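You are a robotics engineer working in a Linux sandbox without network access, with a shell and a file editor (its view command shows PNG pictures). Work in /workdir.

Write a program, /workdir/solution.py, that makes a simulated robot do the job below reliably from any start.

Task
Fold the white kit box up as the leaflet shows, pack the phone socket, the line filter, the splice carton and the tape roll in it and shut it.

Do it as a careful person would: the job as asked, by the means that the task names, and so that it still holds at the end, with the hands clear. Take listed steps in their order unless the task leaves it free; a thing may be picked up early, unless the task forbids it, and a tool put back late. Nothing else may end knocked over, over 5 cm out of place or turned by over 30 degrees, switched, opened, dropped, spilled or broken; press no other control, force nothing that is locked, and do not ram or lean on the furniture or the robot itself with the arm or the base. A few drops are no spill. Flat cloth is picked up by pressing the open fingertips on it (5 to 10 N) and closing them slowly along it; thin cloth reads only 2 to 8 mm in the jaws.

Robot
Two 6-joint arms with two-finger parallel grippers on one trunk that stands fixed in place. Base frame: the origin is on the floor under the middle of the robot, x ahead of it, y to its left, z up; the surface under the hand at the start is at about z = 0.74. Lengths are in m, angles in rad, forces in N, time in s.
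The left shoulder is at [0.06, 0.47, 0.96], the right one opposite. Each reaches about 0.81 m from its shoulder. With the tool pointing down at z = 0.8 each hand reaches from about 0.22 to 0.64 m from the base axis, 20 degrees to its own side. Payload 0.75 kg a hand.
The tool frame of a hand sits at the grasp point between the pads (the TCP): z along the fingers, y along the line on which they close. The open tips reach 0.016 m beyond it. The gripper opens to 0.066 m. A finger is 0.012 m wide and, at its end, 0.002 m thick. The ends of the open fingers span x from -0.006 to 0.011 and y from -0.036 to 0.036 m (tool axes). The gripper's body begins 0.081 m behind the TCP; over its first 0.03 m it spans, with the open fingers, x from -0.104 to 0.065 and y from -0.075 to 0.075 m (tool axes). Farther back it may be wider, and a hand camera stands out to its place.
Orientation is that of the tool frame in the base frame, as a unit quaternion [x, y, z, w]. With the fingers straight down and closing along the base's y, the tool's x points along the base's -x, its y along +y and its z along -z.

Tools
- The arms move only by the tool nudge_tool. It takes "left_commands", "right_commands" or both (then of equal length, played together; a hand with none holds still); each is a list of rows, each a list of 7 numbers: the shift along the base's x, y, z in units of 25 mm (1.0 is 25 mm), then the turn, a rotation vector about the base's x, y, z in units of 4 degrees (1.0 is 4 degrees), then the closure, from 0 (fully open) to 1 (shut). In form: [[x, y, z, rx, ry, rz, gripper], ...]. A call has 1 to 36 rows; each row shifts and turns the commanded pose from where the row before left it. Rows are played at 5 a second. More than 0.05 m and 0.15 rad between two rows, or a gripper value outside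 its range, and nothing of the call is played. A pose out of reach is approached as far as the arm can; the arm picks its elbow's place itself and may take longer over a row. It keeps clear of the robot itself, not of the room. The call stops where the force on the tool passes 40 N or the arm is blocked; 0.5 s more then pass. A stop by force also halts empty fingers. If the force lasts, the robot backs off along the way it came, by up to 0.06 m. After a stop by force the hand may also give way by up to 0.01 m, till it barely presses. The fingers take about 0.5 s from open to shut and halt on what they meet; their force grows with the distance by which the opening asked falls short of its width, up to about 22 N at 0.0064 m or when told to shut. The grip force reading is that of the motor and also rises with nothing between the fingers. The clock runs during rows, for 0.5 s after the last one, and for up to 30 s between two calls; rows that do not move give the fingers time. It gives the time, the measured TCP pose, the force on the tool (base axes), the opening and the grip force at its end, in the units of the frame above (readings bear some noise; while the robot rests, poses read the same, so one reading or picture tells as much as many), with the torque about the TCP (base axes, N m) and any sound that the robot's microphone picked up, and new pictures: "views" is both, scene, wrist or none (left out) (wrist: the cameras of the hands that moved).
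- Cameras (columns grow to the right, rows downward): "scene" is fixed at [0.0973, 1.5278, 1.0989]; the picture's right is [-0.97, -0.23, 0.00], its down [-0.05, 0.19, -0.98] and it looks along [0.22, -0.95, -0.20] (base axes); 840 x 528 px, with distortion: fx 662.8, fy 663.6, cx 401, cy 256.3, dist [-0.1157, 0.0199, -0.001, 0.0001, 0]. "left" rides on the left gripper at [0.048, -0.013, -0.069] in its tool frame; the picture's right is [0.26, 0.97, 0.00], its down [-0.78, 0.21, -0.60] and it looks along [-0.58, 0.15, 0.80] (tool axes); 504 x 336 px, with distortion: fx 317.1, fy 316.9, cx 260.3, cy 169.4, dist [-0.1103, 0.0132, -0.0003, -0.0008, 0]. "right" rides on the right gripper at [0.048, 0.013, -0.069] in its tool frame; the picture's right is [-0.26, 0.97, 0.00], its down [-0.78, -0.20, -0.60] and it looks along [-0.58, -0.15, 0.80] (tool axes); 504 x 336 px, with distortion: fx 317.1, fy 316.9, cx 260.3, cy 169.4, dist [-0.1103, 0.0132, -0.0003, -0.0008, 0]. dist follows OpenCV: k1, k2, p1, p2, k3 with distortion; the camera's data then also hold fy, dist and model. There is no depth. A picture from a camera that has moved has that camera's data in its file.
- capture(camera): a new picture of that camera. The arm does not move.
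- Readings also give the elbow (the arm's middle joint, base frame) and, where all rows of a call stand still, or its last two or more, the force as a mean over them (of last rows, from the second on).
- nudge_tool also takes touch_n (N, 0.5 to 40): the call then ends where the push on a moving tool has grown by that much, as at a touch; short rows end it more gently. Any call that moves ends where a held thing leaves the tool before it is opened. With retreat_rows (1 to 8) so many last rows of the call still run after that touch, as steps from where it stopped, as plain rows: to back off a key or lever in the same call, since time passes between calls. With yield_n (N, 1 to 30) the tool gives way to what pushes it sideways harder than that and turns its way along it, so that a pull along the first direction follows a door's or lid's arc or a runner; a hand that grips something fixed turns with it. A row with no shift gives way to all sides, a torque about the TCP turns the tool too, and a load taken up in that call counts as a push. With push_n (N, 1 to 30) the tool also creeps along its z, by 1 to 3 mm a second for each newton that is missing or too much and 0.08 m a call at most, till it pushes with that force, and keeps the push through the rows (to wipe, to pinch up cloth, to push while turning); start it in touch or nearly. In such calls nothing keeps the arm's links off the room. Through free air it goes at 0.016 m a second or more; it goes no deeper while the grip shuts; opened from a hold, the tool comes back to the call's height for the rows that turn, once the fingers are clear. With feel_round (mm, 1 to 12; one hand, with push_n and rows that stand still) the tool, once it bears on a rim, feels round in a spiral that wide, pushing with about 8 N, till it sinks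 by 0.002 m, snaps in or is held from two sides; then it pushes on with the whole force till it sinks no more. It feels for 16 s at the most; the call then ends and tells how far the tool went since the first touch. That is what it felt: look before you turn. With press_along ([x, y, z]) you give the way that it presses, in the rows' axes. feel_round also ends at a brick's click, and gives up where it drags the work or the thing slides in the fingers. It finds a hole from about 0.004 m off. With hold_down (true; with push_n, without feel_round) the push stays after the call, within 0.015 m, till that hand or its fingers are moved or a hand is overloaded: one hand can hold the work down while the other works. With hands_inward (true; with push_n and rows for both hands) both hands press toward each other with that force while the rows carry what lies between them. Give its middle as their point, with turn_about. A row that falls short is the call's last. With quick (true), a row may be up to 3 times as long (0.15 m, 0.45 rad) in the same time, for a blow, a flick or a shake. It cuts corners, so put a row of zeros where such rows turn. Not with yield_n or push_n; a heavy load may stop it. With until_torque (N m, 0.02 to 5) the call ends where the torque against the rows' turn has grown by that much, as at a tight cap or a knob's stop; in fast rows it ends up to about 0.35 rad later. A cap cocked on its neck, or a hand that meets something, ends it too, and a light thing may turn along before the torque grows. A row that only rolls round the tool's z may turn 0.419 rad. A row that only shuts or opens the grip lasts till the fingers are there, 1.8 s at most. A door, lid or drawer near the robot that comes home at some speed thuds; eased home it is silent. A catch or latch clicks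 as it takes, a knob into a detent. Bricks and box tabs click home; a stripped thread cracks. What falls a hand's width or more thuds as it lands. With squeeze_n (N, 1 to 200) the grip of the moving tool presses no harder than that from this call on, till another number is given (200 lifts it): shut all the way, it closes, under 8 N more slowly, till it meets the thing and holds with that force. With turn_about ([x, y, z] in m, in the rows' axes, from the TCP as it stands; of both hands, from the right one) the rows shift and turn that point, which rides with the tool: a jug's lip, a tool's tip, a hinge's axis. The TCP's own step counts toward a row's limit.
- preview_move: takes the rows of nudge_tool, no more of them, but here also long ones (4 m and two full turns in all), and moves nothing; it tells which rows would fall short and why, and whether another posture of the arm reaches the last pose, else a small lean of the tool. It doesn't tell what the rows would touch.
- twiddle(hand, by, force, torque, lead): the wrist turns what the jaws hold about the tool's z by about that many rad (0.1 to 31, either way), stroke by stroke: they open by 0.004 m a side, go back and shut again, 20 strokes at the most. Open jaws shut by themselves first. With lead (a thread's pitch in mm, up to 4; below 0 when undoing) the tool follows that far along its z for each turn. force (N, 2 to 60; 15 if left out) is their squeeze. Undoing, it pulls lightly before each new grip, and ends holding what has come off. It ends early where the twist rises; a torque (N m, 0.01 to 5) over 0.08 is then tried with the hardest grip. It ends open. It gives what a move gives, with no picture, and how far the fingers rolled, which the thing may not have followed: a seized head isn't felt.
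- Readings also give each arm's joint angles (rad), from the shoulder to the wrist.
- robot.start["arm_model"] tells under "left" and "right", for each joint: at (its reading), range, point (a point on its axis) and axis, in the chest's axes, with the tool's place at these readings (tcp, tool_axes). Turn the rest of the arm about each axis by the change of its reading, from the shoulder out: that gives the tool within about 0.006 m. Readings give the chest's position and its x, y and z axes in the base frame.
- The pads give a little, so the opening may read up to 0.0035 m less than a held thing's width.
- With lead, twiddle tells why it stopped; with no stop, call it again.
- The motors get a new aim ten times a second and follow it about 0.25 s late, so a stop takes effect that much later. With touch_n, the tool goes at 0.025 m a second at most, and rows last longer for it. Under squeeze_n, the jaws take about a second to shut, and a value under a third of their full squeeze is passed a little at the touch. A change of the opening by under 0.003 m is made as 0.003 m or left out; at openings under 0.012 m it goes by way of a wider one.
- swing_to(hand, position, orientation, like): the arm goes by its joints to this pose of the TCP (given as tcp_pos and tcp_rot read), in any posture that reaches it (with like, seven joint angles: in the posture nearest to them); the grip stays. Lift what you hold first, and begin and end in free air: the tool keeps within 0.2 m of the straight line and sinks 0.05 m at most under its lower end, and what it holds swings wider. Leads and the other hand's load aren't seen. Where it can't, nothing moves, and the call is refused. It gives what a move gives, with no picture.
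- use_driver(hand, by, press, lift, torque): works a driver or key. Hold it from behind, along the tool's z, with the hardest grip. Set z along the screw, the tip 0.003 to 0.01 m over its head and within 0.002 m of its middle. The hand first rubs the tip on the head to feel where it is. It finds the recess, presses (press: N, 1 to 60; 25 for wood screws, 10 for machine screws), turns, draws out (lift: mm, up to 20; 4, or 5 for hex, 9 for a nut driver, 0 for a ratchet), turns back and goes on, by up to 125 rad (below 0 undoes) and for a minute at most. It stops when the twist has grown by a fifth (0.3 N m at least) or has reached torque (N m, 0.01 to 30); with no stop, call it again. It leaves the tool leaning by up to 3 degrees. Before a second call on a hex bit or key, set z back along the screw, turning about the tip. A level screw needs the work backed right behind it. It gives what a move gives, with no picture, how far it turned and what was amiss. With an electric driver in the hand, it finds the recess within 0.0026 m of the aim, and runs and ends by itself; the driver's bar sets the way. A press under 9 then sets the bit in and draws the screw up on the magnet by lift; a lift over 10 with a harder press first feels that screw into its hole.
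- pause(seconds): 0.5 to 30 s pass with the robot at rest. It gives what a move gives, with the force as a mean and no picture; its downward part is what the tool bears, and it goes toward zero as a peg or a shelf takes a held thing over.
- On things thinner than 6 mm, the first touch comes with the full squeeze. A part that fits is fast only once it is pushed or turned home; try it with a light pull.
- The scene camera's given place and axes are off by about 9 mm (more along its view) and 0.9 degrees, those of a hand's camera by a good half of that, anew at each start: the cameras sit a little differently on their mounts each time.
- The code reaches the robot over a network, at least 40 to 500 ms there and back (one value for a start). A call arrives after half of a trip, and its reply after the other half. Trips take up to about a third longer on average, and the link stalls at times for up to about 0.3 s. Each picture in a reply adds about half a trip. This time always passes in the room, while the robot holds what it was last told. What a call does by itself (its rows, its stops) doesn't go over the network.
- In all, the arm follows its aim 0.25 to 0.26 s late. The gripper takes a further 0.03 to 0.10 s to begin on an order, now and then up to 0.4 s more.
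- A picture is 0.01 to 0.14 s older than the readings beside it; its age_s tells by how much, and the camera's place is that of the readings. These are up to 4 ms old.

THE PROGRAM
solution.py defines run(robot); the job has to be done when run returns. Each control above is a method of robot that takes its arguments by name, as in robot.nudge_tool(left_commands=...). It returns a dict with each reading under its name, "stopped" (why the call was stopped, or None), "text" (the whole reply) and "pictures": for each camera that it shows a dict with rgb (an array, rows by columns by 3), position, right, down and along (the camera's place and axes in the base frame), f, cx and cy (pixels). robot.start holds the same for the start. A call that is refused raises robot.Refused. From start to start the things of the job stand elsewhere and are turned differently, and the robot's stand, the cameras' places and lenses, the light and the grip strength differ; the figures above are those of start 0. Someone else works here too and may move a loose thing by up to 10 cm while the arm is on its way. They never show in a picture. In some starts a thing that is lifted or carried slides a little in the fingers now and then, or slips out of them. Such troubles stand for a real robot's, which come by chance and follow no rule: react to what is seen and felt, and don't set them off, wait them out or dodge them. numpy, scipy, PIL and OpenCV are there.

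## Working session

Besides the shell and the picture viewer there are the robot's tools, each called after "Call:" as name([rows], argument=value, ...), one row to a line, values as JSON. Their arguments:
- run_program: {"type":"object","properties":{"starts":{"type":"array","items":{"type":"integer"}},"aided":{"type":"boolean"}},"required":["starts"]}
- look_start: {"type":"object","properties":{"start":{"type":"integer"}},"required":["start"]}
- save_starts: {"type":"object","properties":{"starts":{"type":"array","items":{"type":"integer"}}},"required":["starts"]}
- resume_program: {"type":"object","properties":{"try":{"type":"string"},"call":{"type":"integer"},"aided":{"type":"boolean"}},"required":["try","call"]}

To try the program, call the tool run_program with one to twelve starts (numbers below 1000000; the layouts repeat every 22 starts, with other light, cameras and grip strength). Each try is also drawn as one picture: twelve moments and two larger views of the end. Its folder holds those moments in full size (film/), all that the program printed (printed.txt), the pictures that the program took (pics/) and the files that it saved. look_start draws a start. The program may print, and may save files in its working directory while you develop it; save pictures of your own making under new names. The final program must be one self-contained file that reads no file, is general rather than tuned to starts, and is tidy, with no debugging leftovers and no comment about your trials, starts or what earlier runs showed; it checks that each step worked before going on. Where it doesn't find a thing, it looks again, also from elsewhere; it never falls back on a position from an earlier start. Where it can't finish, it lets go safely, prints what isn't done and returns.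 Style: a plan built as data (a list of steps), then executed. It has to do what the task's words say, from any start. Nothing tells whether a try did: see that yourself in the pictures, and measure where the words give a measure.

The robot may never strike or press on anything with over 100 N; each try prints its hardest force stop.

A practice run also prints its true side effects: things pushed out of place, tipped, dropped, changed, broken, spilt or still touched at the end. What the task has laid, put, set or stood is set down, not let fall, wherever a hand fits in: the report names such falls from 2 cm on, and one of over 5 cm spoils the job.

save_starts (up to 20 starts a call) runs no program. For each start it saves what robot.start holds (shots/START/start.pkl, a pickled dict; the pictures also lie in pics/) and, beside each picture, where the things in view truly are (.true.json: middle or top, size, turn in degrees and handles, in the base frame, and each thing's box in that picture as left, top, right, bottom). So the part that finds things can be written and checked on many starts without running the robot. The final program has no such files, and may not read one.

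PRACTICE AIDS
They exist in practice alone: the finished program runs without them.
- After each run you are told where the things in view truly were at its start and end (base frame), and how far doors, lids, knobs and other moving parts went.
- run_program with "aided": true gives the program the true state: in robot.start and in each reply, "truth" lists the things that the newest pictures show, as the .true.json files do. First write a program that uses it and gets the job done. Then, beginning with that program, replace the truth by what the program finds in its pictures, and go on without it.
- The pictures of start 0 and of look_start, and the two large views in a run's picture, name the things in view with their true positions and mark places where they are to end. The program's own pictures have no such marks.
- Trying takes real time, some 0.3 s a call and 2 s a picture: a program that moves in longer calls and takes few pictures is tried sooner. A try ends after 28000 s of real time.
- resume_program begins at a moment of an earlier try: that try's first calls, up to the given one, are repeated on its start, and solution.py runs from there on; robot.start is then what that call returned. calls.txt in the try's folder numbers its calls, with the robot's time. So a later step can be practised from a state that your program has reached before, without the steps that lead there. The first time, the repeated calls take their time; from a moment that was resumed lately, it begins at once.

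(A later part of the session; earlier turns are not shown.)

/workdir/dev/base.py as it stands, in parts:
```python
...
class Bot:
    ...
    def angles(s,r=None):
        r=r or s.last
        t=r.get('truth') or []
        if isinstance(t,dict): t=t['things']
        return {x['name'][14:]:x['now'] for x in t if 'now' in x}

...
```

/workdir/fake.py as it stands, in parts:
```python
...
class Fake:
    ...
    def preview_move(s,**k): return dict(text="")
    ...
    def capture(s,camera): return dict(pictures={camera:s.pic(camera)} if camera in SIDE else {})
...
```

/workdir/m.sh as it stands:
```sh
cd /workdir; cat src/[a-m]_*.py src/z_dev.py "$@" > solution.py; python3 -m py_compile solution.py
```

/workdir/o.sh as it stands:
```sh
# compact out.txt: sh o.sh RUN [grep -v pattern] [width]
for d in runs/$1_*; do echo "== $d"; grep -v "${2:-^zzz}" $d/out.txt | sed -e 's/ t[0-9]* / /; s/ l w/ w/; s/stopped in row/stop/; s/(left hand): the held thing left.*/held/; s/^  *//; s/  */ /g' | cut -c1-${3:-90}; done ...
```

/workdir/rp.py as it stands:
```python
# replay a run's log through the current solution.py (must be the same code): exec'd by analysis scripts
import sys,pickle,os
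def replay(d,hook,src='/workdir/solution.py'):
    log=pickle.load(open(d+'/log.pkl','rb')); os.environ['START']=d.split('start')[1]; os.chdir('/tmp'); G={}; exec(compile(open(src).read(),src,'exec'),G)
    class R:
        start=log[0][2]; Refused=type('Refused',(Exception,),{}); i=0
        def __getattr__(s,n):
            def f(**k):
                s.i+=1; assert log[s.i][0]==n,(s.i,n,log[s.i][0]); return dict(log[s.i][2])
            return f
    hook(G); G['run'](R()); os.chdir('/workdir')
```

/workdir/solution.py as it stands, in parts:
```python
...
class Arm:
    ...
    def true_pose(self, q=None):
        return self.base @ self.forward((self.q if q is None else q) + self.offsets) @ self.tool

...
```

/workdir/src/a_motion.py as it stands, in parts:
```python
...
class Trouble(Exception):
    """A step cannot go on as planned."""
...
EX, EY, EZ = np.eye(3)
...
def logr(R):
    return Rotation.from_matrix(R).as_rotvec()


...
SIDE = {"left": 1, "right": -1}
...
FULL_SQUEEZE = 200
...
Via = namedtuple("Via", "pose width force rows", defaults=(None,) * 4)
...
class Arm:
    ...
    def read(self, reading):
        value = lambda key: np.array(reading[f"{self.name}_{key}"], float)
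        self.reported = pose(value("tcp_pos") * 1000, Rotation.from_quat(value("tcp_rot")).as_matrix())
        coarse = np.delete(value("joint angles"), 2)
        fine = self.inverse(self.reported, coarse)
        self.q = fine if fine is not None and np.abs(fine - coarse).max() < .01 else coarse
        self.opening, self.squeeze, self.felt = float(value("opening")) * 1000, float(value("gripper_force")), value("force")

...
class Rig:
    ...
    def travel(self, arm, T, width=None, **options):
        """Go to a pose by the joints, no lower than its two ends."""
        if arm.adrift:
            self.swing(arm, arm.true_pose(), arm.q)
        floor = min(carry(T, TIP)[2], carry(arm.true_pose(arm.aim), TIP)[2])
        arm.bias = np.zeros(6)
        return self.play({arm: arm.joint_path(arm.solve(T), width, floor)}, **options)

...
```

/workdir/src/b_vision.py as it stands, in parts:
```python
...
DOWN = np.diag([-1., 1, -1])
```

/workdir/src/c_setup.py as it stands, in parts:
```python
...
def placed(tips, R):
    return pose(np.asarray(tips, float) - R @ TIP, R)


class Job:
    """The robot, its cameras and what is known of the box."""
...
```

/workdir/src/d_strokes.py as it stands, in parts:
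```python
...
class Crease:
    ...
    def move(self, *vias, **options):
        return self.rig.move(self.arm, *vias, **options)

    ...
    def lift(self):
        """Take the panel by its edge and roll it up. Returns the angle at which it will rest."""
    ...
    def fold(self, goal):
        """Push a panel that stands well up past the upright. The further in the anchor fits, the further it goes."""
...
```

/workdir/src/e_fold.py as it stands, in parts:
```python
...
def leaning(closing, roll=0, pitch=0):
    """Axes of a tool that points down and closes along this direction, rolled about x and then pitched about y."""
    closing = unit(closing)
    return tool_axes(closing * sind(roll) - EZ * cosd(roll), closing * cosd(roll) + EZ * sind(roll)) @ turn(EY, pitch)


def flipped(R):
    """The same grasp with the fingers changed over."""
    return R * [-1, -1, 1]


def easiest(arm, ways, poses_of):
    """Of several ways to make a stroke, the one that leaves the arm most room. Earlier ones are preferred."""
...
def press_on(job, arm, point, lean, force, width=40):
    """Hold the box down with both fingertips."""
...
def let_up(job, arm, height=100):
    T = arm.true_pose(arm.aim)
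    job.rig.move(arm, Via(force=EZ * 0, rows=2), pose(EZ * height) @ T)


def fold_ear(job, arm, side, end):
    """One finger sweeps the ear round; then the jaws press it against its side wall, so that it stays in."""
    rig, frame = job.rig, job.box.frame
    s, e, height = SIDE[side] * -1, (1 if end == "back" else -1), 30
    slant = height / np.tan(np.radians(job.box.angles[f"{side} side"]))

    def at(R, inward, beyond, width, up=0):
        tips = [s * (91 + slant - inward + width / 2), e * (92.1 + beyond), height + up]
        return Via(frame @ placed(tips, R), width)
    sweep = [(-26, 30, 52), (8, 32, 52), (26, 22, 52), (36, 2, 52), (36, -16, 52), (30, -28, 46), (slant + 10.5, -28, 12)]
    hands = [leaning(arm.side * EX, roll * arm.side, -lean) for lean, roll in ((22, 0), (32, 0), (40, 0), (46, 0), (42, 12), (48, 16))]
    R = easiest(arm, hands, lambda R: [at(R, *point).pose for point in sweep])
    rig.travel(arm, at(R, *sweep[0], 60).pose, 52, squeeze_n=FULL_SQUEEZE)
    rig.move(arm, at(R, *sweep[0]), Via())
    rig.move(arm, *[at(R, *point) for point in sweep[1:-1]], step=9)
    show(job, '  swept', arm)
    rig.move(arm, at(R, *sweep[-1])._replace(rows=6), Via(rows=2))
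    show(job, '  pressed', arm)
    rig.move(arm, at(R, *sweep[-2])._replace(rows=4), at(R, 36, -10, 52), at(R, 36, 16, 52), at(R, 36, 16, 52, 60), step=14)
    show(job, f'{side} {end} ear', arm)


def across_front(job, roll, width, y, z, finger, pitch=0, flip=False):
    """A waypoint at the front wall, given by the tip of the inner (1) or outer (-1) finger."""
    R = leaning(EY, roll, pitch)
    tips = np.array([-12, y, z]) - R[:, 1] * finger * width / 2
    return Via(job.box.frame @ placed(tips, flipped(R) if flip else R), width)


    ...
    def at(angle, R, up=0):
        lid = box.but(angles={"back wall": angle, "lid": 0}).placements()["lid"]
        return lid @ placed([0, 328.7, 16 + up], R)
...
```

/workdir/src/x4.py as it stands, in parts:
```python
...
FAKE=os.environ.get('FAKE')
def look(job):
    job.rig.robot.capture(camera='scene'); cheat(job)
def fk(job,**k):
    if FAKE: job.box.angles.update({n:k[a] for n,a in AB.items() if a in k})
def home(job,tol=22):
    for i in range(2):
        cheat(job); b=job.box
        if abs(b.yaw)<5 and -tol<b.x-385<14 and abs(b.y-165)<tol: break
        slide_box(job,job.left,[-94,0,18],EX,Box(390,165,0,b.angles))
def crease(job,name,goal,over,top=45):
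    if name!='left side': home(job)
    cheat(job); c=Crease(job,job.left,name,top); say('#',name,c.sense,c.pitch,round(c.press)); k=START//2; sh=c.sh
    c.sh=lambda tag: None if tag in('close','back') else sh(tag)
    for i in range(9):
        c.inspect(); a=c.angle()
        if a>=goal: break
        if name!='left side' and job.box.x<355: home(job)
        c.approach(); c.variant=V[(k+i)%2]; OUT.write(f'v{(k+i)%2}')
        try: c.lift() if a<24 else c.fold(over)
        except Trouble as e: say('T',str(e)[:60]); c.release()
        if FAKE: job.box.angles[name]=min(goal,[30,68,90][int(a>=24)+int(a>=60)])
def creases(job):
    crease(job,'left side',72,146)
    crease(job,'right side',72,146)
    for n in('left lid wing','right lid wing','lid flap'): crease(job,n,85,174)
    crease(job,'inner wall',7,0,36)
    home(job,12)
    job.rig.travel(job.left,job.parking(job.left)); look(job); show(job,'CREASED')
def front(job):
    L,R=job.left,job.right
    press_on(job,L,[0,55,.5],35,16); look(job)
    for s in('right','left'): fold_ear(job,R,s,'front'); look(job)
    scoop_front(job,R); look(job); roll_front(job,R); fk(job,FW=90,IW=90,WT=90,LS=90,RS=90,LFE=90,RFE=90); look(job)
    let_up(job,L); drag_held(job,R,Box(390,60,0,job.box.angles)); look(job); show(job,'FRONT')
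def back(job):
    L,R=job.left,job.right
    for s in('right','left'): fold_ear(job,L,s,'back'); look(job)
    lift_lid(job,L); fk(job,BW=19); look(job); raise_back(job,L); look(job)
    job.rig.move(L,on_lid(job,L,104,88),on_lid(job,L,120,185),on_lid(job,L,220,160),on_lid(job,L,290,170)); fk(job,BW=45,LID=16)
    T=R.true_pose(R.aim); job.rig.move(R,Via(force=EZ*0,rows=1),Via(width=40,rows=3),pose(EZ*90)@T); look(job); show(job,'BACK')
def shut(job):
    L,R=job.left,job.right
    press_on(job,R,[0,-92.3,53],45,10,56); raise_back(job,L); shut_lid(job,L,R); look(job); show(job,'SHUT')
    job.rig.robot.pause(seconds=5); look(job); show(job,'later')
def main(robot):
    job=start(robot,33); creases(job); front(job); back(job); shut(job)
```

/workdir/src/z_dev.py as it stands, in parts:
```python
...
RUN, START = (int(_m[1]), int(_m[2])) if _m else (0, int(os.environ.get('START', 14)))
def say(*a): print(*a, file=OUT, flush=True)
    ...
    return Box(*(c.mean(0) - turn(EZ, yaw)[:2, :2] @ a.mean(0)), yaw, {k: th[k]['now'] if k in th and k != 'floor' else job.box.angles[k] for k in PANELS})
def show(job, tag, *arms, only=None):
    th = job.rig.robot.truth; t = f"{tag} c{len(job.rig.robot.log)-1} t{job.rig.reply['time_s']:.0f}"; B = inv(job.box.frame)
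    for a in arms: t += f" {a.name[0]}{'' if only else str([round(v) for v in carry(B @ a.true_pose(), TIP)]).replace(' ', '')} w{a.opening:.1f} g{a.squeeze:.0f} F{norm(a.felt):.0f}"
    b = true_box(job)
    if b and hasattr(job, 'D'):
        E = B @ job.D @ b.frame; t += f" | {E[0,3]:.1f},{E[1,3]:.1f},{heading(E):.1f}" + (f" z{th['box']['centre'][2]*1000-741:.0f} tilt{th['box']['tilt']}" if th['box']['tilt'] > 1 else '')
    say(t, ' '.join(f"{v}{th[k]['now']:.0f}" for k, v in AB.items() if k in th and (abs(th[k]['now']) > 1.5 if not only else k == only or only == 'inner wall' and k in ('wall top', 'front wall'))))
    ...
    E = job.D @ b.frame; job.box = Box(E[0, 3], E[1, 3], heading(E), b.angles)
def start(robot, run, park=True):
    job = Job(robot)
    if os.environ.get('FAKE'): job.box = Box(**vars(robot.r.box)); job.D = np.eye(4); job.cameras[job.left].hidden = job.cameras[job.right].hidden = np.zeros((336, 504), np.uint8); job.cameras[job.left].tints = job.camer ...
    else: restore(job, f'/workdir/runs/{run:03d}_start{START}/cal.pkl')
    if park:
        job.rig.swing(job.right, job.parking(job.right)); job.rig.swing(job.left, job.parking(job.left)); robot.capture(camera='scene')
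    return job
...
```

```bash
cd /workdir && cat > an28.py <<'E'
from rp import *
import numpy as np
np.set_printoptions(suppress=True,linewidth=200,precision=2)
def mk(lo,hi):
  def hook(G):
    on=G['Rig'].note; J=[]
    oi=G['Job'].__init__
    def ini(s,r): oi(s,r); J.append(s)
    G['Job'].__init__=ini
    def note(rig,reply):
        on(rig,reply); n=len(rig.robot.log)-1
        if lo<=n<=hi:
            B=G['inv'](J[0].box.frame); T=B@rig.right.true_pose(); A=B@rig.right.true_pose(rig.right.aim); th=rig.robot.truth
            print(n,G['carry'](T,G['TIP']),G['carry'](A,G['TIP']),'z',T[:3,2],'y',T[:3,1],'w%.0f'%rig.right.opening,{v:round(th[k]['now']) for k,v in G['AB'].items() if k in th and v in('LS','RS','LFE','RFE')})
    G['Rig'].note=note
  return hook
replay('/workdir/runs/038_start14',mk(316,328),'/workdir/runs/038_start14/solution.py')
replay('/workdir/runs/038_start4',mk(271,283),'/workdir/runs/038_start4/solution.py')
E
python3 an28.py
```

```text
317 [ 148.96 -120.84   90.07] [ 150.81 -122.1    90.  ] z [ 0.19  0.74 -0.64] y [-0.96  0.   -0.28] w51 {'LS': 67, 'RS': 75, 'RFE': 0}
318 [ 150.02 -120.     33.63] [ 150.81 -122.1    30.  ] z [ 0.19  0.74 -0.64] y [-0.96 -0.   -0.28] w51 {'LS': 67, 'RS': 75, 'RFE': 0}
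319 [ 92.01 -62.39  31.27] [ 91.81 -64.1   30.  ] z [ 0.19  0.74 -0.64] y [-0.96 -0.   -0.28] w45 {'LS': 67, 'RS': 72, 'LFE': 0, 'RFE': 138}
320 [ 87.71 -64.84  32.86] [ 86.5 -64.1  30. ] z [ 0.19  0.74 -0.65] y [-0.96 -0.   -0.28] w12 {'LS': 67, 'RS': 93, 'LFE': 0, 'RFE': 165}
321 [  90.56 -108.36   91.98] [  88.81 -108.1    90.  ] z [ 0.19  0.74 -0.64] y [-0.96  0.   -0.28] w52 {'LS': 67, 'RS': 75, 'RFE': 89}
323 [-153.89 -121.98   93.16] [-155.49 -122.1    90.  ] z [-0.    0.38 -0.93] y [-1.  0.  0.] w52 {'LS': 67, 'RS': 75, 'LFE': 0, 'RFE': 89}
324 [-153.54 -121.64   30.66] [-155.49 -122.1    30.  ] z [-0.    0.37 -0.93] y [-1.  0.  0.] w52 {'LS': 67, 'RS': 75, 'LFE': 0, 'RFE': 89}
325 [-99.65 -64.37  30.76] [-96.49 -64.1   30.  ] z [-0.    0.37 -0.93] y [-1. -0.  0.] w46 {'LS': 114, 'RS': 75, 'LFE': 1, 'RFE': 88}
326 [-91.89 -62.02  30.77] [-86.5 -64.1  30. ] z [-0.01  0.38 -0.93] y [-1.   -0.01  0.01] w12 {'LS': 105, 'RS': 75, 'LFE': 1, 'RFE': 88}
327 [ -91.33 -108.53   90.56] [ -93.49 -108.1    90.  ] z [-0.    0.37 -0.93] y [-1.  0.  0.] w52 {'LS': 68, 'RS': 75, 'LFE': 3, 'RFE': 88}
272 [ 150.72 -122.46   91.52] [ 150.76 -122.1    90.  ] z [ 0.19  0.74 -0.64] y [-0.96 -0.   -0.28] w51 {'LS': 76, 'RS': 76, 'RFE': 0}
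273 [ 152.18 -120.26   32.26] [ 150.76 -122.1    30.  ] z [ 0.19  0.75 -0.64] y [-0.96 -0.   -0.29] w51 {'LS': 76, 'RS': 76, 'RFE': 0}
274 [126.66 -87.06  37.28] [ 91.76 -64.1   30.  ] z [ 0.23  0.74 -0.64] y [-0.96  0.05 -0.29] w46 {'LS': 76, 'RS': 94, 'RFE': 23}
275 [110.78 -78.04  35.89] [ 86.5 -64.1  30. ] z [ 0.23  0.74 -0.63] y [-0.95  0.04 -0.3 ] w11 {'LS': 76, 'RS': 95, 'RFE': 22}
276 [  92.41 -112.14   89.31] [  88.76 -108.1    90.  ] z [ 0.19  0.74 -0.64] y [-0.96  0.   -0.27] w52 {'LS': 76, 'RS': 78, 'LFE': -1, 'RFE': 8}
278 [-150.76 -122.29   90.77] [-150.76 -122.1    90.  ] z [ 0.    0.38 -0.93] y [-1.  0. -0.] w52 {'LS': 76, 'RS': 78, 'LFE': -1}
279 [-150.73 -122.16   31.93] [-150.76 -122.1    30.  ] z [ 0.    0.38 -0.93] y [-1.  0. -0.] w52 {'LS': 76, 'RS': 78, 'LFE': -1}
280 [-93.3  -64.    32.45] [-91.76 -64.1   30.  ] z [-0.    0.38 -0.92] y [-1.  0.  0.] w46 {'LS': 125, 'RS': 78, 'LFE': 0}
281 [-91.05 -61.46  32.35] [-86.5 -64.1  30. ] z [-0.    0.38 -0.92] y [-1.   -0.01  0.  ] w12 {'LS': 108, 'RS': 78, 'LFE': 0}
282 [ -86.57 -107.41   90.76] [ -88.76 -108.1    90.  ] z [ 0.01  0.38 -0.93] y [-1.  0. -0.] w52 {'LS': 76, 'RS': 78, 'LFE': 2}
```

```bash
cd /workdir
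python3 - <<'E'
import re
s=open('src/z_dev.py').read()
s=s.replace("""def start(robot, run, park=True):
    job = Job(robot)
""","""def start(robot, run, park=True):
    if not os.environ.get('FAKE') and not {'left', 'right'} <= set(robot.start.get('pictures') or {}):
        robot.start['pictures'] = pickle.load(open(f'/workdir/shots/{START % 22}/start.pkl', 'rb'))['pictures']
    job = Job(robot)
""")
open('src/z_dev.py','w').write(s)
s=open('src/x4.py').read()
s=s.replace("c.lift() if a<24 else","c.lift() if a<37 else").replace("[30,68,90][int(a>=24)+int(a>=60)]","[40,68,90][int(a>=24)+int(a>=60)]")
s=s.replace("""    crease(job,'left side',72,146)
    crease(job,'right side',72,146)
""","""    crease(job,'left side',62,146); home(job)
    crease(job,'right side',72,146); crease(job,'left side',72,146)
""")
s=s.replace("""    press_on(job,L,[0,55,.5],35,16); look(job)
    for s in('right','left'): fold_ear(job,R,s,'front'); look(job)
""","""    for s in('right','left'):
        press_on(job,L,[-56*SIDE[s],55,.5],35,16); look(job); fold_ear(job,R,s,'front'); look(job); let_up(job,L)
        if not FAKE and job.box.angles[s+' front ear']<60: raise Trouble('ear')
    press_on(job,L,[0,55,.5],35,16); look(job); show(job,'EARS')
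""")
s=s.replace("""    job=start(robot,33); creases(job); front(job); back(job); shut(job)""","""    job=start(robot,33)
    if robot.start['time_s']<1: creases(job)
    look(job); front(job); back(job); shut(job)""")
s=s.replace("""look(job)
    let_up(job,L); drag_held""","""look(job)
    if not FAKE and job.box.angles['inner wall']<60: raise Trouble('roll')
    let_up(job,L); drag_held""")
open('src/x5.py','w').write(s)
E
sh m.sh src/x5.py && python3 fake.py 14 | tail -12 | cut -c1-150; cat fake.py | head -60
```

```text
  lid up c214 t546 l[0,114,184] w40.0 g22 F1 | 0.0,0.0,0.0 LS90 RS90 LFE90 RFE90 FW90 WT90 IW90 BW45 LID16 LW85 RW85 FL85
back up c215 t550 l[0,97,40] w40.0 g22 F1 | 0.0,0.0,0.0 LS90 RS90 LFE90 RFE90 FW90 WT90 IW90 BW45 LID16 LW85 RW85 FL85
  lid (28, 125, 46) c216 t552 l[0,82,72] w40.0 g22 F1 | 0.0,0.0,0.0 LS90 RS90 LFE90 RFE90 FW90 WT90 IW90 BW45 LID16 LW85 RW85 FL85
  lid (40, 150, 38) c217 t554 l[0,64,70] w40.0 g22 F1 | 0.0,0.0,0.0 LS90 RS90 LFE90 RFE90 FW90 WT90 IW90 BW45 LID16 LW85 RW85 FL85
  lid (75, 164, 35) c218 t556 l[0,26,71] w40.0 g22 F1 | 0.0,0.0,0.0 LS90 RS90 LFE90 RFE90 FW90 WT90 IW90 BW45 LID16 LW85 RW85 FL85
  lid (105, 173, 35) c219 t558 l[0,-6,63] w40.0 g22 F1 | 0.0,0.0,0.0 LS90 RS90 LFE90 RFE90 FW90 WT90 IW90 BW45 LID16 LW85 RW85 FL85
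  pressed c221 t564 l[0,-61,54] w40.0 g22 F1 | 0.0,0.0,0.0 LS90 RS90 LFE90 RFE90 FW90 WT90 IW90 BW45 LID16 LW85 RW85 FL85
  eased c222 t565 l[0,-61,60] w40.0 g22 F1 | 0.0,0.0,0.0 LS90 RS90 LFE90 RFE90 FW90 WT90 IW90 BW45 LID16 LW85 RW85 FL85
SHUT c224 t568 | 0.0,0.0,0.0 LS90 RS90 LFE90 RFE90 FW90 WT90 IW90 BW45 LID16 LW85 RW85 FL85
later c226 t568 | 0.0,0.0,0.0 LS90 RS90 LFE90 RFE90 FW90 WT90 IW90 BW45 LID16 LW85 RW85 FL85
real 2 sim None

# kinematic dry run with a crude renderer: python3 fake.py START [x y yaw]   (runs solution.py in /tmp)
import sys,os,pickle,gc
os.environ['START']=sys.argv[1]; os.environ['FAKE']='1'; os.chdir('/tmp'); exec(compile(open('/workdir/solution.py').read(),'/workdir/solution.py','exec'))
class Fake:
    Refused=type('Refused',(Exception,),{})
    def __init__(s):
        s.d=pickle.load(open(f'/workdir/shots/{START%22}/start.pkl','rb')); s.arm={h:Arm(h,s.d) for h in SIDE}; s.q={h:a.q for h,a in s.arm.items()}; s.T={h:a.forward(a.q) for h,a in s.arm.items()}
        s.shot=s.d.pop('pictures'); s.mount={h:Picture(s.shot[h],s.arm[h]).mount for h in SIDE}; s.t=0; s.S={h:200 for h in SIDE}; s.job=None
        import json; t=json.load(open(f'/workdir/shots/{START%22}/pics/000_scene.true.json')); t=t['things'] if isinstance(t,dict) else t
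        b=[x for x in t if x['name']=='white kit box'][0]; s.box=Box(b['centre'][0]*1000,b['centre'][1]*1000,b['yaw']); s.start=s.rep(SIDE)
    def world(s):
        s.job=s.job or next((o for o in gc.get_objects() if isinstance(o,Job)),None)
        return s.job.box if s.job and s.job.box and s.job.cameras[s.job.left].hidden is not None else s.box
    def pic(s,h):
        M=s.job.rig.arms[h].true_pose(s.q[h]) if s.job and s.job.cameras[s.job.rig.arms[h]].hidden is not None else s.arm[h].forward(s.q[h]); C=s.arm[h].forward(s.q[h])@s.mount[h]
        d=dict(s.shot[h],position=C[:3,3]/1000,right=C[:3,0],down=C[:3,1],along=C[:3,2]); p=Picture(d,s.arm[h]); im=np.zeros((336*2,504*2,3),np.uint8); im[:]=(200,155,110)
        T=s.job.cameras[s.job.rig.arms[h]].pose_at(s.q[h]) if s.job and s.job.cameras[s.job.rig.arms[h]].hidden is not None else C
        def poly(P,c,T):
            P=np.concatenate([np.linspace(a,b,12) for a,b in zip(P,np.roll(P,-1,0))]); cv2.fillPoly(im,[np.int32(np.clip(p.project(P,T)*2+.5,-3e3,3e3)*8)],c,cv2.LINE_8,3)
        for n,U in s.world().placements().items(): poly(carry(U,np.c_[PANELS[n].outline,np.zeros(len(PANELS[n].outline))]),(200,198,192),T)
        for k in(1,-1): poly((np.array([(16.07,19.76,-25),(8.11,2.16,15.26),(8.11,0,15.26),(-1.64,0,15.26),(-16.43,4.04,-25)])+EY*33)*[1,k,1],(30,30,30),s.mount[h])
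        d['rgb']=np.uint8(cv2.resize(im,(504,336),interpolation=cv2.INTER_AREA)+np.random.normal(0,1.5,(336,504,3))); return d
    def rep(s,pics=()):
        d=dict(s.d,text='',stopped=None,time_s=s.t)
        for h in SIDE: T=s.arm[h].forward(s.q[h]); d[h+'_tcp_pos']=T[:3,3]/1000; d[h+'_tcp_rot']=Rotation.from_matrix(T[:3,:3]).as_quat(); d[h+'_joint angles']=np.insert(s.q[h],2,0)
        d['pictures']={h:s.pic(h) for h in pics}; b=s.world(); P=b.placements()
        d['truth']=[dict(name='white kit box',centre=[b.x/1000,b.y/1000,.741],yaw=b.yaw,tilt=0)]+[dict(name='white kit box '+n,now=b.angles[n],pivot=carry(P[p.parent],np.abs(p.outward)*p.hinge)/1000) for n,p in PANELS.items() if p.parent]
        return d
    def preview_move(s,**k): return dict(text="")
    def pause(s,seconds): s.t+=seconds; return s.rep()
    def capture(s,camera): return dict(pictures={camera:s.pic(camera)} if camera in SIDE else {})
    def swing_to(s,hand,position,orientation,like): s.q[hand]=np.delete(like,2); s.T[hand]=s.arm[hand].forward(s.q[hand]); s.t+=2; return s.rep()
    def nudge_tool(s,**k):
        moved=[h for h in SIDE if h+'_commands' in k]
        for h in moved:
            a=s.arm[h]; Q=[s.q[h]]; s.S[h]=k.get('squeeze_n',s.S[h]); mine=s.job.rig.arms[h] if s.job else None
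            for r in k[h+'_commands']:
                r=np.array(r); T=s.T[h]; s.T[h]=pose(T[:3,3]+r[:3]*25,expr(np.radians(r[3:6]*4))@T[:3,:3]); q=a.inverse(s.T[h],Q[-1]); assert q is not None,'out of reach'; Q.append(q)
                s.d[h+'_opening']=min(.066,0.066*(1-r[6])+.008*(s.S[h]<100)); s.d[h+'_gripper_force']=min(s.S[h],22)
            s.q[h]=mine.aim.copy() if mine else Q[-1]; Q=np.array(Q); v=np.abs(np.diff(Q,axis=0)).max(); m=np.abs(Q[:,4]).min()
            if v>.3 or m<.15 or k.get('quick'): say(f'   ~ {h} n{len(Q)-1} maxstep {v:.2f} min q4 {m:.2f} end {r1(Q[-1],2)}',k.get('quick',''))
        s.t+=.2*len(k[moved[0]+'_commands'])+.8
        return s.rep(moved if k.get('views') else ())
run(Fake()); print(''.join(l[:170].rstrip()+'\n' for l in open('out.txt')))
```

```bash
cd /workdir && python3 - <<'E'
s=open('src/z_dev.py').read()
s=s.replace("""def show(job, tag, *arms, only=None):
""","""SNAP = {}
def show(job, tag, *arms, only=None):
    for k, cam in SNAP.items():
        if tag.strip().startswith(k): job.rig.robot.capture(camera=cam)
""")
open('src/z_dev.py','w').write(s)
s=open('src/x5.py').read()
s=s.replace("def main(robot):\n","def main(robot):\n    SNAP.update({'roll':'left','raised':'left','lid (':'scene','lid up':'scene','back up':'scene'})\n")
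open('src/x5.py','w').write(s)
E
sh m.sh src/x5.py && python3 fake.py 14 | tail -2 | cut -c1-150
```

```text
real 2 sim None
```

Call:
resume_program(try="038_start14", call=310, aided=true)

```text
start 14: the program ran to its end; ended at 744 s after 24 calls; force stops 1, the hardest at 40 N; side effects: kit box is still touched; picture: runs/039_start14/film.png
truly, at the start (base frame, m): white kit box middle [0.421, 0.092, 0.741], turned 6.0 degrees; phone socket middle [0.322, -0.235, 0.752], turned -99.0 degrees; white kit box inside top [0.421, 0.093, 0.742], turned 6.0 degrees; line filter middle [0.441, -0.206, 0.751], turned -88.0 degrees; splice carton middle [0.549, -0.219, 0.752], turned -80.0 degrees; tape roll middle [0.652, -0.23, 0.749], turned -173.0 degrees; white kit box inner wall middle [0.44, -0.084, 0.741], turned to -0.0 degrees (shut 90.0, open 0.0); white kit box left side middle [0.304, 0.079, 0.741], turned to 0.0 degrees (shut 90.0, open 0.0); white kit box wall top middle [0.437, -0.057, 0.741], turned to -0.0 degrees (shut 90.0, open 0.0); white kit box left front ear middle [0.318, -0.041, 0.741], turned to -0.0 degrees (shut 90.0, open 0.0); white kit box front wall middle [0.434, -0.028, 0.741], turned to -0.0 degrees (shut 90.0, open 0.0); white kit box left back ear middle [0.292, 0.199, 0.741], turned to 0.0 degrees (shut 90.0, open 0.0); white kit box back wall middle [0.408, 0.212, 0.741], turned to -0.0 degrees (shut 90.0, open 0.0); white kit box right front ear middle [0.55, -0.017, 0.741], turned to -0.0 degrees (shut 90.0, open 0.0); white kit box left lid wing middle [0.287, 0.32, 0.741], turned to 0.0 degrees (shut 90.0, open 0.0); white kit box right side middle [0.537, 0.104, 0.741], turned to 0.0 degrees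 (shut 90.0, open 0.0)
truly, at the end (base frame, m): white kit box middle [0.386, 0.162, 0.741], turned -1.0 degrees; phone socket middle [0.322, -0.235, 0.752], turned -99.0 degrees; white kit box inside top [0.386, 0.163, 0.742], turned -1.0 degrees; splice carton middle [0.549, -0.219, 0.752], turned -80.0 degrees; tape roll middle [0.652, -0.23, 0.749], turned -173.0 degrees; white kit box left front ear middle [0.283, 0.042, 0.765], turned to -0.1 degrees (shut 90.0, open 0.0); white kit box left side middle [0.285, 0.163, 0.765], turned to 67.3 degrees (shut 90.0, open 0.0); white kit box left back ear middle [0.287, 0.283, 0.765], turned to 0.0 degrees (shut 90.0, open 0.0); white kit box back wall middle [0.387, 0.283, 0.741], turned to 0.2 degrees (shut 90.0, open 0.0); white kit box right side middle [0.484, 0.161, 0.766], turned to 74.2 degrees (shut 90.0, open 0.0); white kit box right back ear middle [0.486, 0.281, 0.766], turned to -0.8 degrees (shut 90.0, open 0.0); white kit box front wall middle [0.384, 0.041, 0.741], turned to 0.0 degrees (shut 90.0, open 0.0); white kit box wall top middle [0.384, 0.013, 0.741], turned to 0.7 degrees (shut 90.0, open 0.0); white kit box inner wall middle [0.383, -0.015, 0.744], turned to 6.5 degrees (shut 90.0, open 0.0); white kit box left lid wing middle [0.301, 0.405, 0.762], turned to 87.9 degrees (shut 90.0, open 0.0); white kit box lid middle [0.389, 0.4, 0.741], turned to -0.2 degrees (shut 90.0, open 0.0)
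truly, parts that move: white kit box inner wall turns from 90 (shut) to 0 (open) degrees: -0 at the start, -0.5 to 16.2 on the way, 6.5 at the end; white kit box left side turns from 90 (shut) to 0 (open) degrees: 0 at the start, 0 to 129.4 on the way, 67.3 at the end; white kit box wall top turns from 90 (shut) to 0 (open) degrees: -0 at the start, -0.2 to 13 on the way, 0.7 at the end; white kit box left front ear turns from 90 (shut) to 0 (open) degrees: -0 at the start, -0.1 to -0 on the way, -0.1 at the end; white kit box front wall turns from 90 (shut) to 0 (open) degrees: -0 at the start, -0.1 to 0.5 on the way, 0 at the end; white kit box left back ear turns from 90 (shut) to 0 (open) degrees: 0 at the start, 0 to 0.1 on the way, 0 at the end; white kit box back wall turns from 90 (shut) to 0 (open) degrees: -0 at the start, -0.5 to 0.3 on the way, 0.2 at the end; white kit box right front ear turns from 90 (shut) to 0 (open) degrees: -0 at the start, -10.1 to 172 on the way, 90.8 at the end
```

```bash
cd /workdir && sh o.sh 039 'zzz' 130
```

```text
== runs/039_start14
held c9 l[56,52,3] w39.4 g0 F16 | 0.0,-0.1,0.0 LS67 RS75 RW94
swept c13 r[90,-65,31] w45.1 g0 F12 | 0.0,0.1,-0.0 LS67 RS72 RFE135 IW6 RW94
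pressed c14 r[94,-68,36] w11.0 g28 F16 | -1.1,1.7,-1.6 LS67 RS82 RFE172 RBE-6 IW6 RW94
right front ear c15 r[90,-107,92] w52.2 g0 F7 | -1.1,1.7,-1.6 LS67 RS74 RFE91 IW6 RW94
held c21 l[-55,52,3] w39.8 g1 F16 | -0.9,0.5,0.2 LS67 RS74 RFE91 IW6
! 24 right hand out of reach, approached as far as the arm can: row 3 (row 3: the arm would meet the robot's body; short by 0.017 
"solution.py", line 1159, in run
try: main(L)
~~~~^^^
File "solution.py", line 1215, in main
look(job); front(job); back(job); shut(job)
~~~~~^^^^^
File "solution.py", line 1195, in front
press_on(job,L,[-56*SIDE[s],55,.5],35,16); look(job); fold_ear(job,R,s,'front'); look(job); let_up(job,L)
~~~~~~~~^^^^^^^^^^^^^^^^^
File "solution.py", line 983, in fold_ear
rig.move(arm, at(R, *sweep[0]), Via())
~~~~~~~~^^^^^^^^^^^^^^^^^^^^^^^^^^^^^^
File "solution.py", line 298, in move
return self.play({arm: arm.path(vias, step, spin)}, **options)
~~~~~~~~~^^^^^^^^^^^^^^^^^^^^^^^^^^^^^^^^^^^^^^^^^^^^^^
File "solution.py", line 293, in play
raise Trouble(f"a move was stopped: {self.reply['stopped'] or 'out of reach'}")
<run_path>.Trouble: a move was stopped: out of reach

real 70 sim 743.5
11:50:22
```

```bash
cd /workdir && cat > src/x6.py <<'E'
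def probe(job,arm,R,y,z):
    rows=[]; T0=arm.command
    for x in [360]+list(range(300,120,-8)):
        T=placed([x,y,z],R); rows.append([*map(float,(T-T0)[:3,3]/25),*map(float,np.degrees(logr(T[:3,:3]@T0[:3,:3].T))/4),0.]); T0=T
    t=job.rig.robot.preview_move(**{arm.name+'_commands':rows})['text']
    m=re.search(r"row (\d+): ([^;]*); short by ([\d.]+)",t)
    return f"{300-8*(int(m[1])-2)}{'B' if 'body' in m[2] else m[2][:20]}{float(m[3])*1000:.0f}" if m else t[:60]
def main(robot):
    job=start(robot,33)
    for arm in (job.right,job.left):
      for nm,R in (('down',DOWN),('cx',leaning(arm.side*EX,0,0)),('cx22',leaning(arm.side*EX,0,-22)),('cx40',leaning(arm.side*EX,0,-40)),('r-20',leaning(arm.side*EX,-20*arm.side,-22)),('r+20',leaning(arm.side*EX,20*arm.side,-22)),('r+45',leaning(arm.side*EX,45*arm.side,0)),('cxf',flipped(leaning(arm.side*EX,0,0)))):
        say(arm.name,nm,[f'y{y}z{z}:'+probe(job,arm,R,y,z) for y,z in (((-150,770),(-50,770),(40,770),(40,850),(140,770)) if arm is job.right else ((40,770),(160,770),(280,770),(420,770)))])
E
sh m.sh src/x6.py
```

```text
(no output)
```

Call:
run_program(starts=[14,9], aided=true)

```text
start 14: the program ran to its end; ended at 7 s after 75 calls; force stops 0; side effects: none; picture: runs/040_start14/film.png
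truly, at the start (base frame, m): white kit box middle [0.421, 0.092, 0.741], turned 6.0 degrees; phone socket middle [0.322, -0.235, 0.752], turned -99.0 degrees; white kit box inside top [0.421, 0.093, 0.742], turned 6.0 degrees; line filter middle [0.441, -0.206, 0.751], turned -88.0 degrees; splice carton middle [0.549, -0.219, 0.752], turned -80.0 degrees; tape roll middle [0.652, -0.23, 0.749], turned -173.0 degrees; white kit box inner wall middle [0.44, -0.084, 0.741], turned to -0.0 degrees (shut 90.0, open 0.0); white kit box left side middle [0.304, 0.079, 0.741], turned to 0.0 degrees (shut 90.0, open 0.0); white kit box wall top middle [0.437, -0.057, 0.741], turned to -0.0 degrees (shut 90.0, open 0.0); white kit box left front ear middle [0.318, -0.041, 0.741], turned to -0.0 degrees (shut 90.0, open 0.0); white kit box front wall middle [0.434, -0.028, 0.741], turned to -0.0 degrees (shut 90.0, open 0.0); white kit box left back ear middle [0.292, 0.199, 0.741], turned to 0.0 degrees (shut 90.0, open 0.0); white kit box back wall middle [0.408, 0.212, 0.741], turned to -0.0 degrees (shut 90.0, open 0.0); white kit box right front ear middle [0.55, -0.017, 0.741], turned to -0.0 degrees (shut 90.0, open 0.0); white kit box left lid wing middle [0.287, 0.32, 0.741], turned to 0.0 degrees (shut 90.0, open 0.0); white kit box right side middle [0.537, 0.104, 0.741], turned to 0.0 degrees (shut 90.0, open 0.0)
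truly, at the end (base frame, m): white kit box middle [0.421, 0.092, 0.741], turned 6.0 degrees; phone socket middle [0.322, -0.235, 0.752], turned -99.0 degrees; white kit box inside top [0.421, 0.093, 0.742], turned 6.0 degrees; line filter middle [0.441, -0.206, 0.751], turned -88.0 degrees; splice carton middle [0.549, -0.219, 0.752], turned -80.0 degrees; tape roll middle [0.652, -0.23, 0.749], turned -173.0 degrees; white kit box left lid wing middle [0.287, 0.32, 0.741], turned to 0.0 degrees (shut 90.0, open 0.0); white kit box lid flap middle [0.383, 0.44, 0.741], turned to 0.0 degrees (shut 90.0, open 0.0); white kit box lid middle [0.395, 0.328, 0.741], turned to 0.0 degrees (shut 90.0, open 0.0); white kit box left back ear middle [0.292, 0.199, 0.741], turned to 0.0 degrees (shut 90.0, open 0.0); white kit box right lid wing middle [0.503, 0.343, 0.741], turned to 0.0 degrees (shut 90.0, open 0.0); white kit box back wall middle [0.408, 0.212, 0.741], turned to -0.0 degrees (shut 90.0, open 0.0); white kit box right back ear middle [0.524, 0.223, 0.741], turned to 0.0 degrees (shut 90.0, open 0.0); white kit box left side middle [0.304, 0.079, 0.741], turned to 0.0 degrees (shut 90.0, open 0.0); white kit box inner wall middle [0.44, -0.084, 0.741], turned to -0.0 degrees (shut 90.0, open 0.0); white kit box left front ear middle [0.318, -0.041, 0.741], turned to -0.0 degrees (shut 90.0, open 0.0)
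truly, parts that move: white kit box inner wall turns from 90 (shut) to 0 (open) degrees: -0 at the start, -0 to -0 on the way, -0 at the end; white kit box left side turns from 90 (shut) to 0 (open) degrees: 0 at the start, 0 to 0 on the way, 0 at the end; white kit box wall top turns from 90 (shut) to 0 (open) degrees: -0 at the start, -0 to -0 on the way, -0 at the end; white kit box left front ear turns from 90 (shut) to 0 (open) degrees: -0 at the start, -0 to -0 on the way, -0 at the end; white kit box front wall turns from 90 (shut) to 0 (open) degrees: -0 at the start, -0 to -0 on the way, -0 at the end; white kit box left back ear turns from 90 (shut) to 0 (open) degrees: 0 at the start, 0 to 0 on the way, 0 at the end; white kit box back wall turns from 90 (shut) to 0 (open) degrees: -0 at the start, -0 to -0 on the way, -0 at the end; white kit box right front ear turns from 90 (shut) to 0 (open) degrees: -0 at the start, -0 to -0 on the way, -0 at the end

start 9: the program ran to its end; ended at 15 s after 75 calls; force stops 0; side effects: none; picture: runs/040_start9/film.png
truly, at the start (base frame, m): white kit box middle [0.454, 0.086, 0.741], turned 3.0 degrees; phone socket middle [0.317, -0.18, 0.752], turned 90.0 degrees; white kit box inside top [0.454, 0.088, 0.742], turned 3.0 degrees; line filter middle [0.4, -0.197, 0.751], turned -24.0 degrees; splice carton middle [0.52, -0.182, 0.752], turned -10.0 degrees; tape roll middle [0.672, -0.186, 0.749], turned -132.0 degrees; white kit box left side middle [0.338, 0.08, 0.741], turned to 0.0 degrees (shut 90.0, open 0.0); white kit box left back ear middle [0.331, 0.2, 0.741], turned to 0.0 degrees (shut 90.0, open 0.0); white kit box left front ear middle [0.345, -0.041, 0.741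], turned to -0.0 degrees (shut 90.0, open 0.0); white kit box back wall middle [0.448, 0.207, 0.741], turned to -0.0 degrees (shut 90.0, open 0.0); white kit box inner wall middle [0.464, -0.09, 0.741], turned to -0.0 degrees (shut 90.0, open 0.0); white kit box front wall middle [0.461, -0.034, 0.741], turned to -0.0 degrees (shut 90.0, open 0.0); white kit box wall top middle [0.463, -0.062, 0.741], turned to -0.0 degrees (shut 90.0, open 0.0); white kit box left lid wing middle [0.333, 0.321, 0.741], turned to 0.0 degrees (shut 90.0, open 0.0); white kit box lid middle [0.441, 0.324, 0.741], turned to 0.0 degrees (shut 90.0, open 0.0); white kit box right side middle [0.571, 0.093, 0.741], turned to 0.0 degrees (shut 90.0, open 0.0)
truly, at the end (base frame, m): white kit box middle [0.454, 0.086, 0.741], turned 3.0 degrees; phone socket middle [0.317, -0.18, 0.752], turned 90.0 degrees; white kit box inside top [0.454, 0.088, 0.742], turned 3.0 degrees; line filter middle [0.4, -0.197, 0.751], turned -24.0 degrees; splice carton middle [0.52, -0.182, 0.752], turned -10.0 degrees; white kit box left lid wing middle [0.333, 0.321, 0.741], turned to 0.0 degrees (shut 90.0, open 0.0); white kit box lid flap middle [0.435, 0.436, 0.741], turned to 0.0 degrees (shut 90.0, open 0.0); white kit box lid middle [0.441, 0.324, 0.741], turned to 0.0 degrees (shut 90.0, open 0.0); white kit box left back ear middle [0.331, 0.2, 0.741], turned to 0.0 degrees (shut 90.0, open 0.0); white kit box back wall middle [0.448, 0.207, 0.741], turned to -0.0 degrees (shut 90.0, open 0.0); white kit box right lid wing middle [0.549, 0.334, 0.741], turned to 0.0 degrees (shut 90.0, open 0.0); white kit box right back ear middle [0.564, 0.213, 0.741], turned to 0.0 degrees (shut 90.0, open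 0.0); white kit box left side middle [0.338, 0.08, 0.741], turned to 0.0 degrees (shut 90.0, open 0.0); white kit box inner wall middle [0.464, -0.09, 0.741], turned to -0.0 degrees (shut 90.0, open 0.0); white kit box left front ear middle [0.345, -0.041, 0.741], turned to -0.0 degrees (shut 90.0, open 0.0)
truly, parts that move: white kit box left side turns from 90 (shut) to 0 (open) degrees: 0 at the start, 0 to 0 on the way, 0 at the end; white kit box left back ear turns from 90 (shut) to 0 (open) degrees: 0 at the start, 0 to 0 on the way, 0 at the end; white kit box left front ear turns from 90 (shut) to 0 (open) degrees: -0 at the start, -0 to -0 on the way, -0 at the end; white kit box back wall turns from 90 (shut) to 0 (open) degrees: -0 at the start, -0 to -0 on the way, -0 at the end; white kit box inner wall turns from 90 (shut) to 0 (open) degrees: -0 at the start, -0 to -0 on the way, -0 at the end; white kit box front wall turns from 90 (shut) to 0 (open) degrees: -0 at the start, -0 to -0 on the way, -0 at the end; white kit box wall top turns from 90 (shut) to 0 (open) degrees: -0 at the start, -0 to -0 on the way, -0 at the end; white kit box left lid wing turns from 90 (shut) to 0 (open) degrees: 0 at the start, 0 to 0 on the way, 0 at the end
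```

```bash
cd /workdir && sh o.sh 040 'zzz' 200
```

```text
== runs/040_start14
right down ['y-150z770:196B6', 'y-50z770:196B7', 'y40z770:196B7', 'y40z850:every row is in reach', 'y140z770:308joint 2 at its end (93']
right cx ['y-150z770:228B9', 'y-50z770:228B9', 'y40z770:228B9', 'y40z850:every row is in reach', 'y140z770:308joint 2 at its end (94']
right cx22 ['y-150z770:228B10', 'y-50z770:228B10', 'y40z770:228B10', 'y40z850:every row is in reach', 'y140z770:308joint 2 at its end (13']
right cx40 ['y-150z770:244B8', 'y-50z770:244B8', 'y40z770:244B8', 'y40z850:every row is in reach', 'y140z770:244B8']
right r-20 ['y-150z770:212B6', 'y-50z770:212B6', 'y40z770:212B6', 'y40z850:140B7', 'y140z770:308joint 2 at its end (52']
right r+20 ["y-150z770:300the arm can't take t27", 'y-50z770:276B5', 'y40z770:276B5', 'y40z850:204B4', 'y140z770:276B5']
right r+45 ['y-150z770:300B10', 'y-50z770:300B10', 'y40z770:300B10', 'y40z850:220B9', 'y140z770:308joint 2 at its end (50']
right cxf ['y-150z770:228B9', 'y-50z770:228B9', 'y40z770:228B9', 'y40z850:every row is in reach', 'y140z770:308joint 2 at its end (86']
left down ['y40z770:196B7', 'y160z770:196B6', 'y280z770:196B6', 'y420z770:212B10']
left cx ['y40z770:228B9', 'y160z770:228B9', 'y280z770:228B9', 'y420z770:236B7']
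left cx22 ['y40z770:228B11', 'y160z770:228B11', 'y280z770:228B11', 'y420z770:236B8']
left cx40 ['y40z770:244B8', 'y160z770:244B8', 'y280z770:244B8', 'y420z770:244B8']
left r-20 ['y40z770:212B7', 'y160z770:212B7', 'y280z770:212B7', 'y420z770:212B7']
left r+20 ['y40z770:276B5', 'y160z770:276B5', 'y280z770:300joint 6 at its end (41', 'y420z770:300joint 6 at its end (61']
left r+45 ['y40z770:300B10', 'y160z770:300B10', 'y280z770:300B10', 'y420z770:300B17']
left cxf ['y40z770:228B8', 'y160z770:228B8', 'y280z770:228B8', 'y420z770:236B8']
real 53 sim None
== runs/040_start9
right down ['y-150z770:196B6', 'y-50z770:196B7', 'y40z770:196B6', 'y40z850:every row is in reach', 'y140z770:308joint 2 at its end (94']
right cx ['y-150z770:228B9', 'y-50z770:228B9', 'y40z770:228B9', 'y40z850:every row is in reach', 'y140z770:308joint 2 at its end (95']
right cx22 ['y-150z770:228B10', 'y-50z770:228B10', 'y40z770:228B10', 'y40z850:every row is in reach', 'y140z770:308joint 2 at its end (13']
right cx40 ['y-150z770:244B9', 'y-50z770:244B9', 'y40z770:244B9', 'y40z850:every row is in reach', 'y140z770:244B9']
right r-20 ['y-150z770:212B6', 'y-50z770:212B6', 'y40z770:212B6', 'y40z850:140B7', 'y140z770:308joint 2 at its end (52']
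right r+20 ["y-150z770:300the arm can't take t28", 'y-50z770:276B5', 'y40z770:276B5', 'y40z850:204B6', 'y140z770:276B5']
right r+45 ['y-150z770:300B11', 'y-50z770:300B11', 'y40z770:300B11', 'y40z850:220B10', 'y140z770:308joint 2 at its end (50']
right cxf ['y-150z770:228B9', 'y-50z770:228B9', 'y40z770:228B9', 'y40z850:every row is in reach', 'y140z770:308joint 2 at its end (87']
left down ['y40z770:196B7', 'y160z770:196B6', 'y280z770:196B6', 'y420z770:212B10']
left cx ['y40z770:228B10', 'y160z770:228B10', 'y280z770:228B10', 'y420z770:236B6']
left cx22 ['y40z770:228B11', 'y160z770:228B11', 'y280z770:228B11', 'y420z770:236B9']
left cx40 ['y40z770:244B9', 'y160z770:244B9', 'y280z770:244B9', 'y420z770:244B9']
left r-20 ['y40z770:212B6', 'y160z770:212B6', 'y280z770:212B6', 'y420z770:212B6']
left r+20 ['y40z770:276B5', 'y160z770:276B5', 'y280z770:300joint 6 at its end (41', 'y420z770:300joint 6 at its end (61']
left r+45 ['y40z770:300B11', 'y160z770:300B11', 'y280z770:300B10', 'y420z770:300B17']
left cxf ['y40z770:228B9', 'y160z770:228B9', 'y280z770:228B9', 'y420z770:236B8']
real 62 sim None
11:53:25
```

```bash
cd /workdir
python3 - <<'E'
s=open('src/e_fold.py').read()
a=s.index("    sweep = [(-26, 30, 52)"); b=s.index("def across_front")
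s=s[:a]+'''    sweep = [(-26, 30, 8), (8, 32, 40), (26, 22, 52), (36, 2, 52), (36, -16, 52), (30, -28, 46)]
    ways = [(22, 8), (32, 8), (40, 8), (42, 12), (48, 16)]
    hand = lambda lean, roll: leaning(arm.side * EX, roll * s * arm.side, -lean)
    lean, roll = easiest(arm, ways, lambda way: [at(hand(*way), *point).pose for point in sweep])
    R, gap = hand(lean, roll), 12 + .35 * roll
    rig.travel(arm, at(R, *sweep[0], 60).pose, 8, squeeze_n=FULL_SQUEEZE)
    rig.move(arm, at(R, *sweep[0]), Via())
    rig.move(arm, *[at(R, *point) for point in sweep[1:]], step=9)
    show(job, f'  swept {lean} {roll}', arm)
    rig.move(arm, at(R, slant + gap - 5, -28, gap)._replace(rows=6), Via(rows=2))
    show(job, '  pressed', arm)
    rig.move(arm, at(R, *sweep[-1])._replace(rows=4), at(R, 36, -10, 52), at(R, 36, 16, 52), at(R, 36, 16, 52, 60), step=14)
    show(job, f'{side} {end} ear', arm)


'''+s[b:]
open('src/e_fold.py','w').write(s)
E
sh m.sh src/x5.py && python3 fake.py 14 | grep 'swept\|~\|real\|Trouble' | cut -c1-110
```

```text
  swept 48 16 c153 t391 r[94,-64,30] w46.0 g22 F1 | 0.0,0.0,0.0 LS72 RS72 IW7 LW85 RW85 FL85
  swept 32 8 c164 t412 r[-94,-64,30] w46.0 g22 F1 | 0.0,0.0,0.0 LS72 RS72 IW7 LW85 RW85 FL85
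  swept 22 8 c202 t469 l[84,64,30] w46.0 g22 F1 | 0.0,0.0,0.0 LS90 RS90 LFE90 RFE90 FW90 WT90 IW90 LW85 RW85 F
  swept 22 8 c208 t482 l[-84,64,30] w46.0 g22 F1 | 0.0,0.0,0.0 LS90 RS90 LFE90 RFE90 FW90 WT90 IW90 LW85 RW85 
real 2 sim None
```

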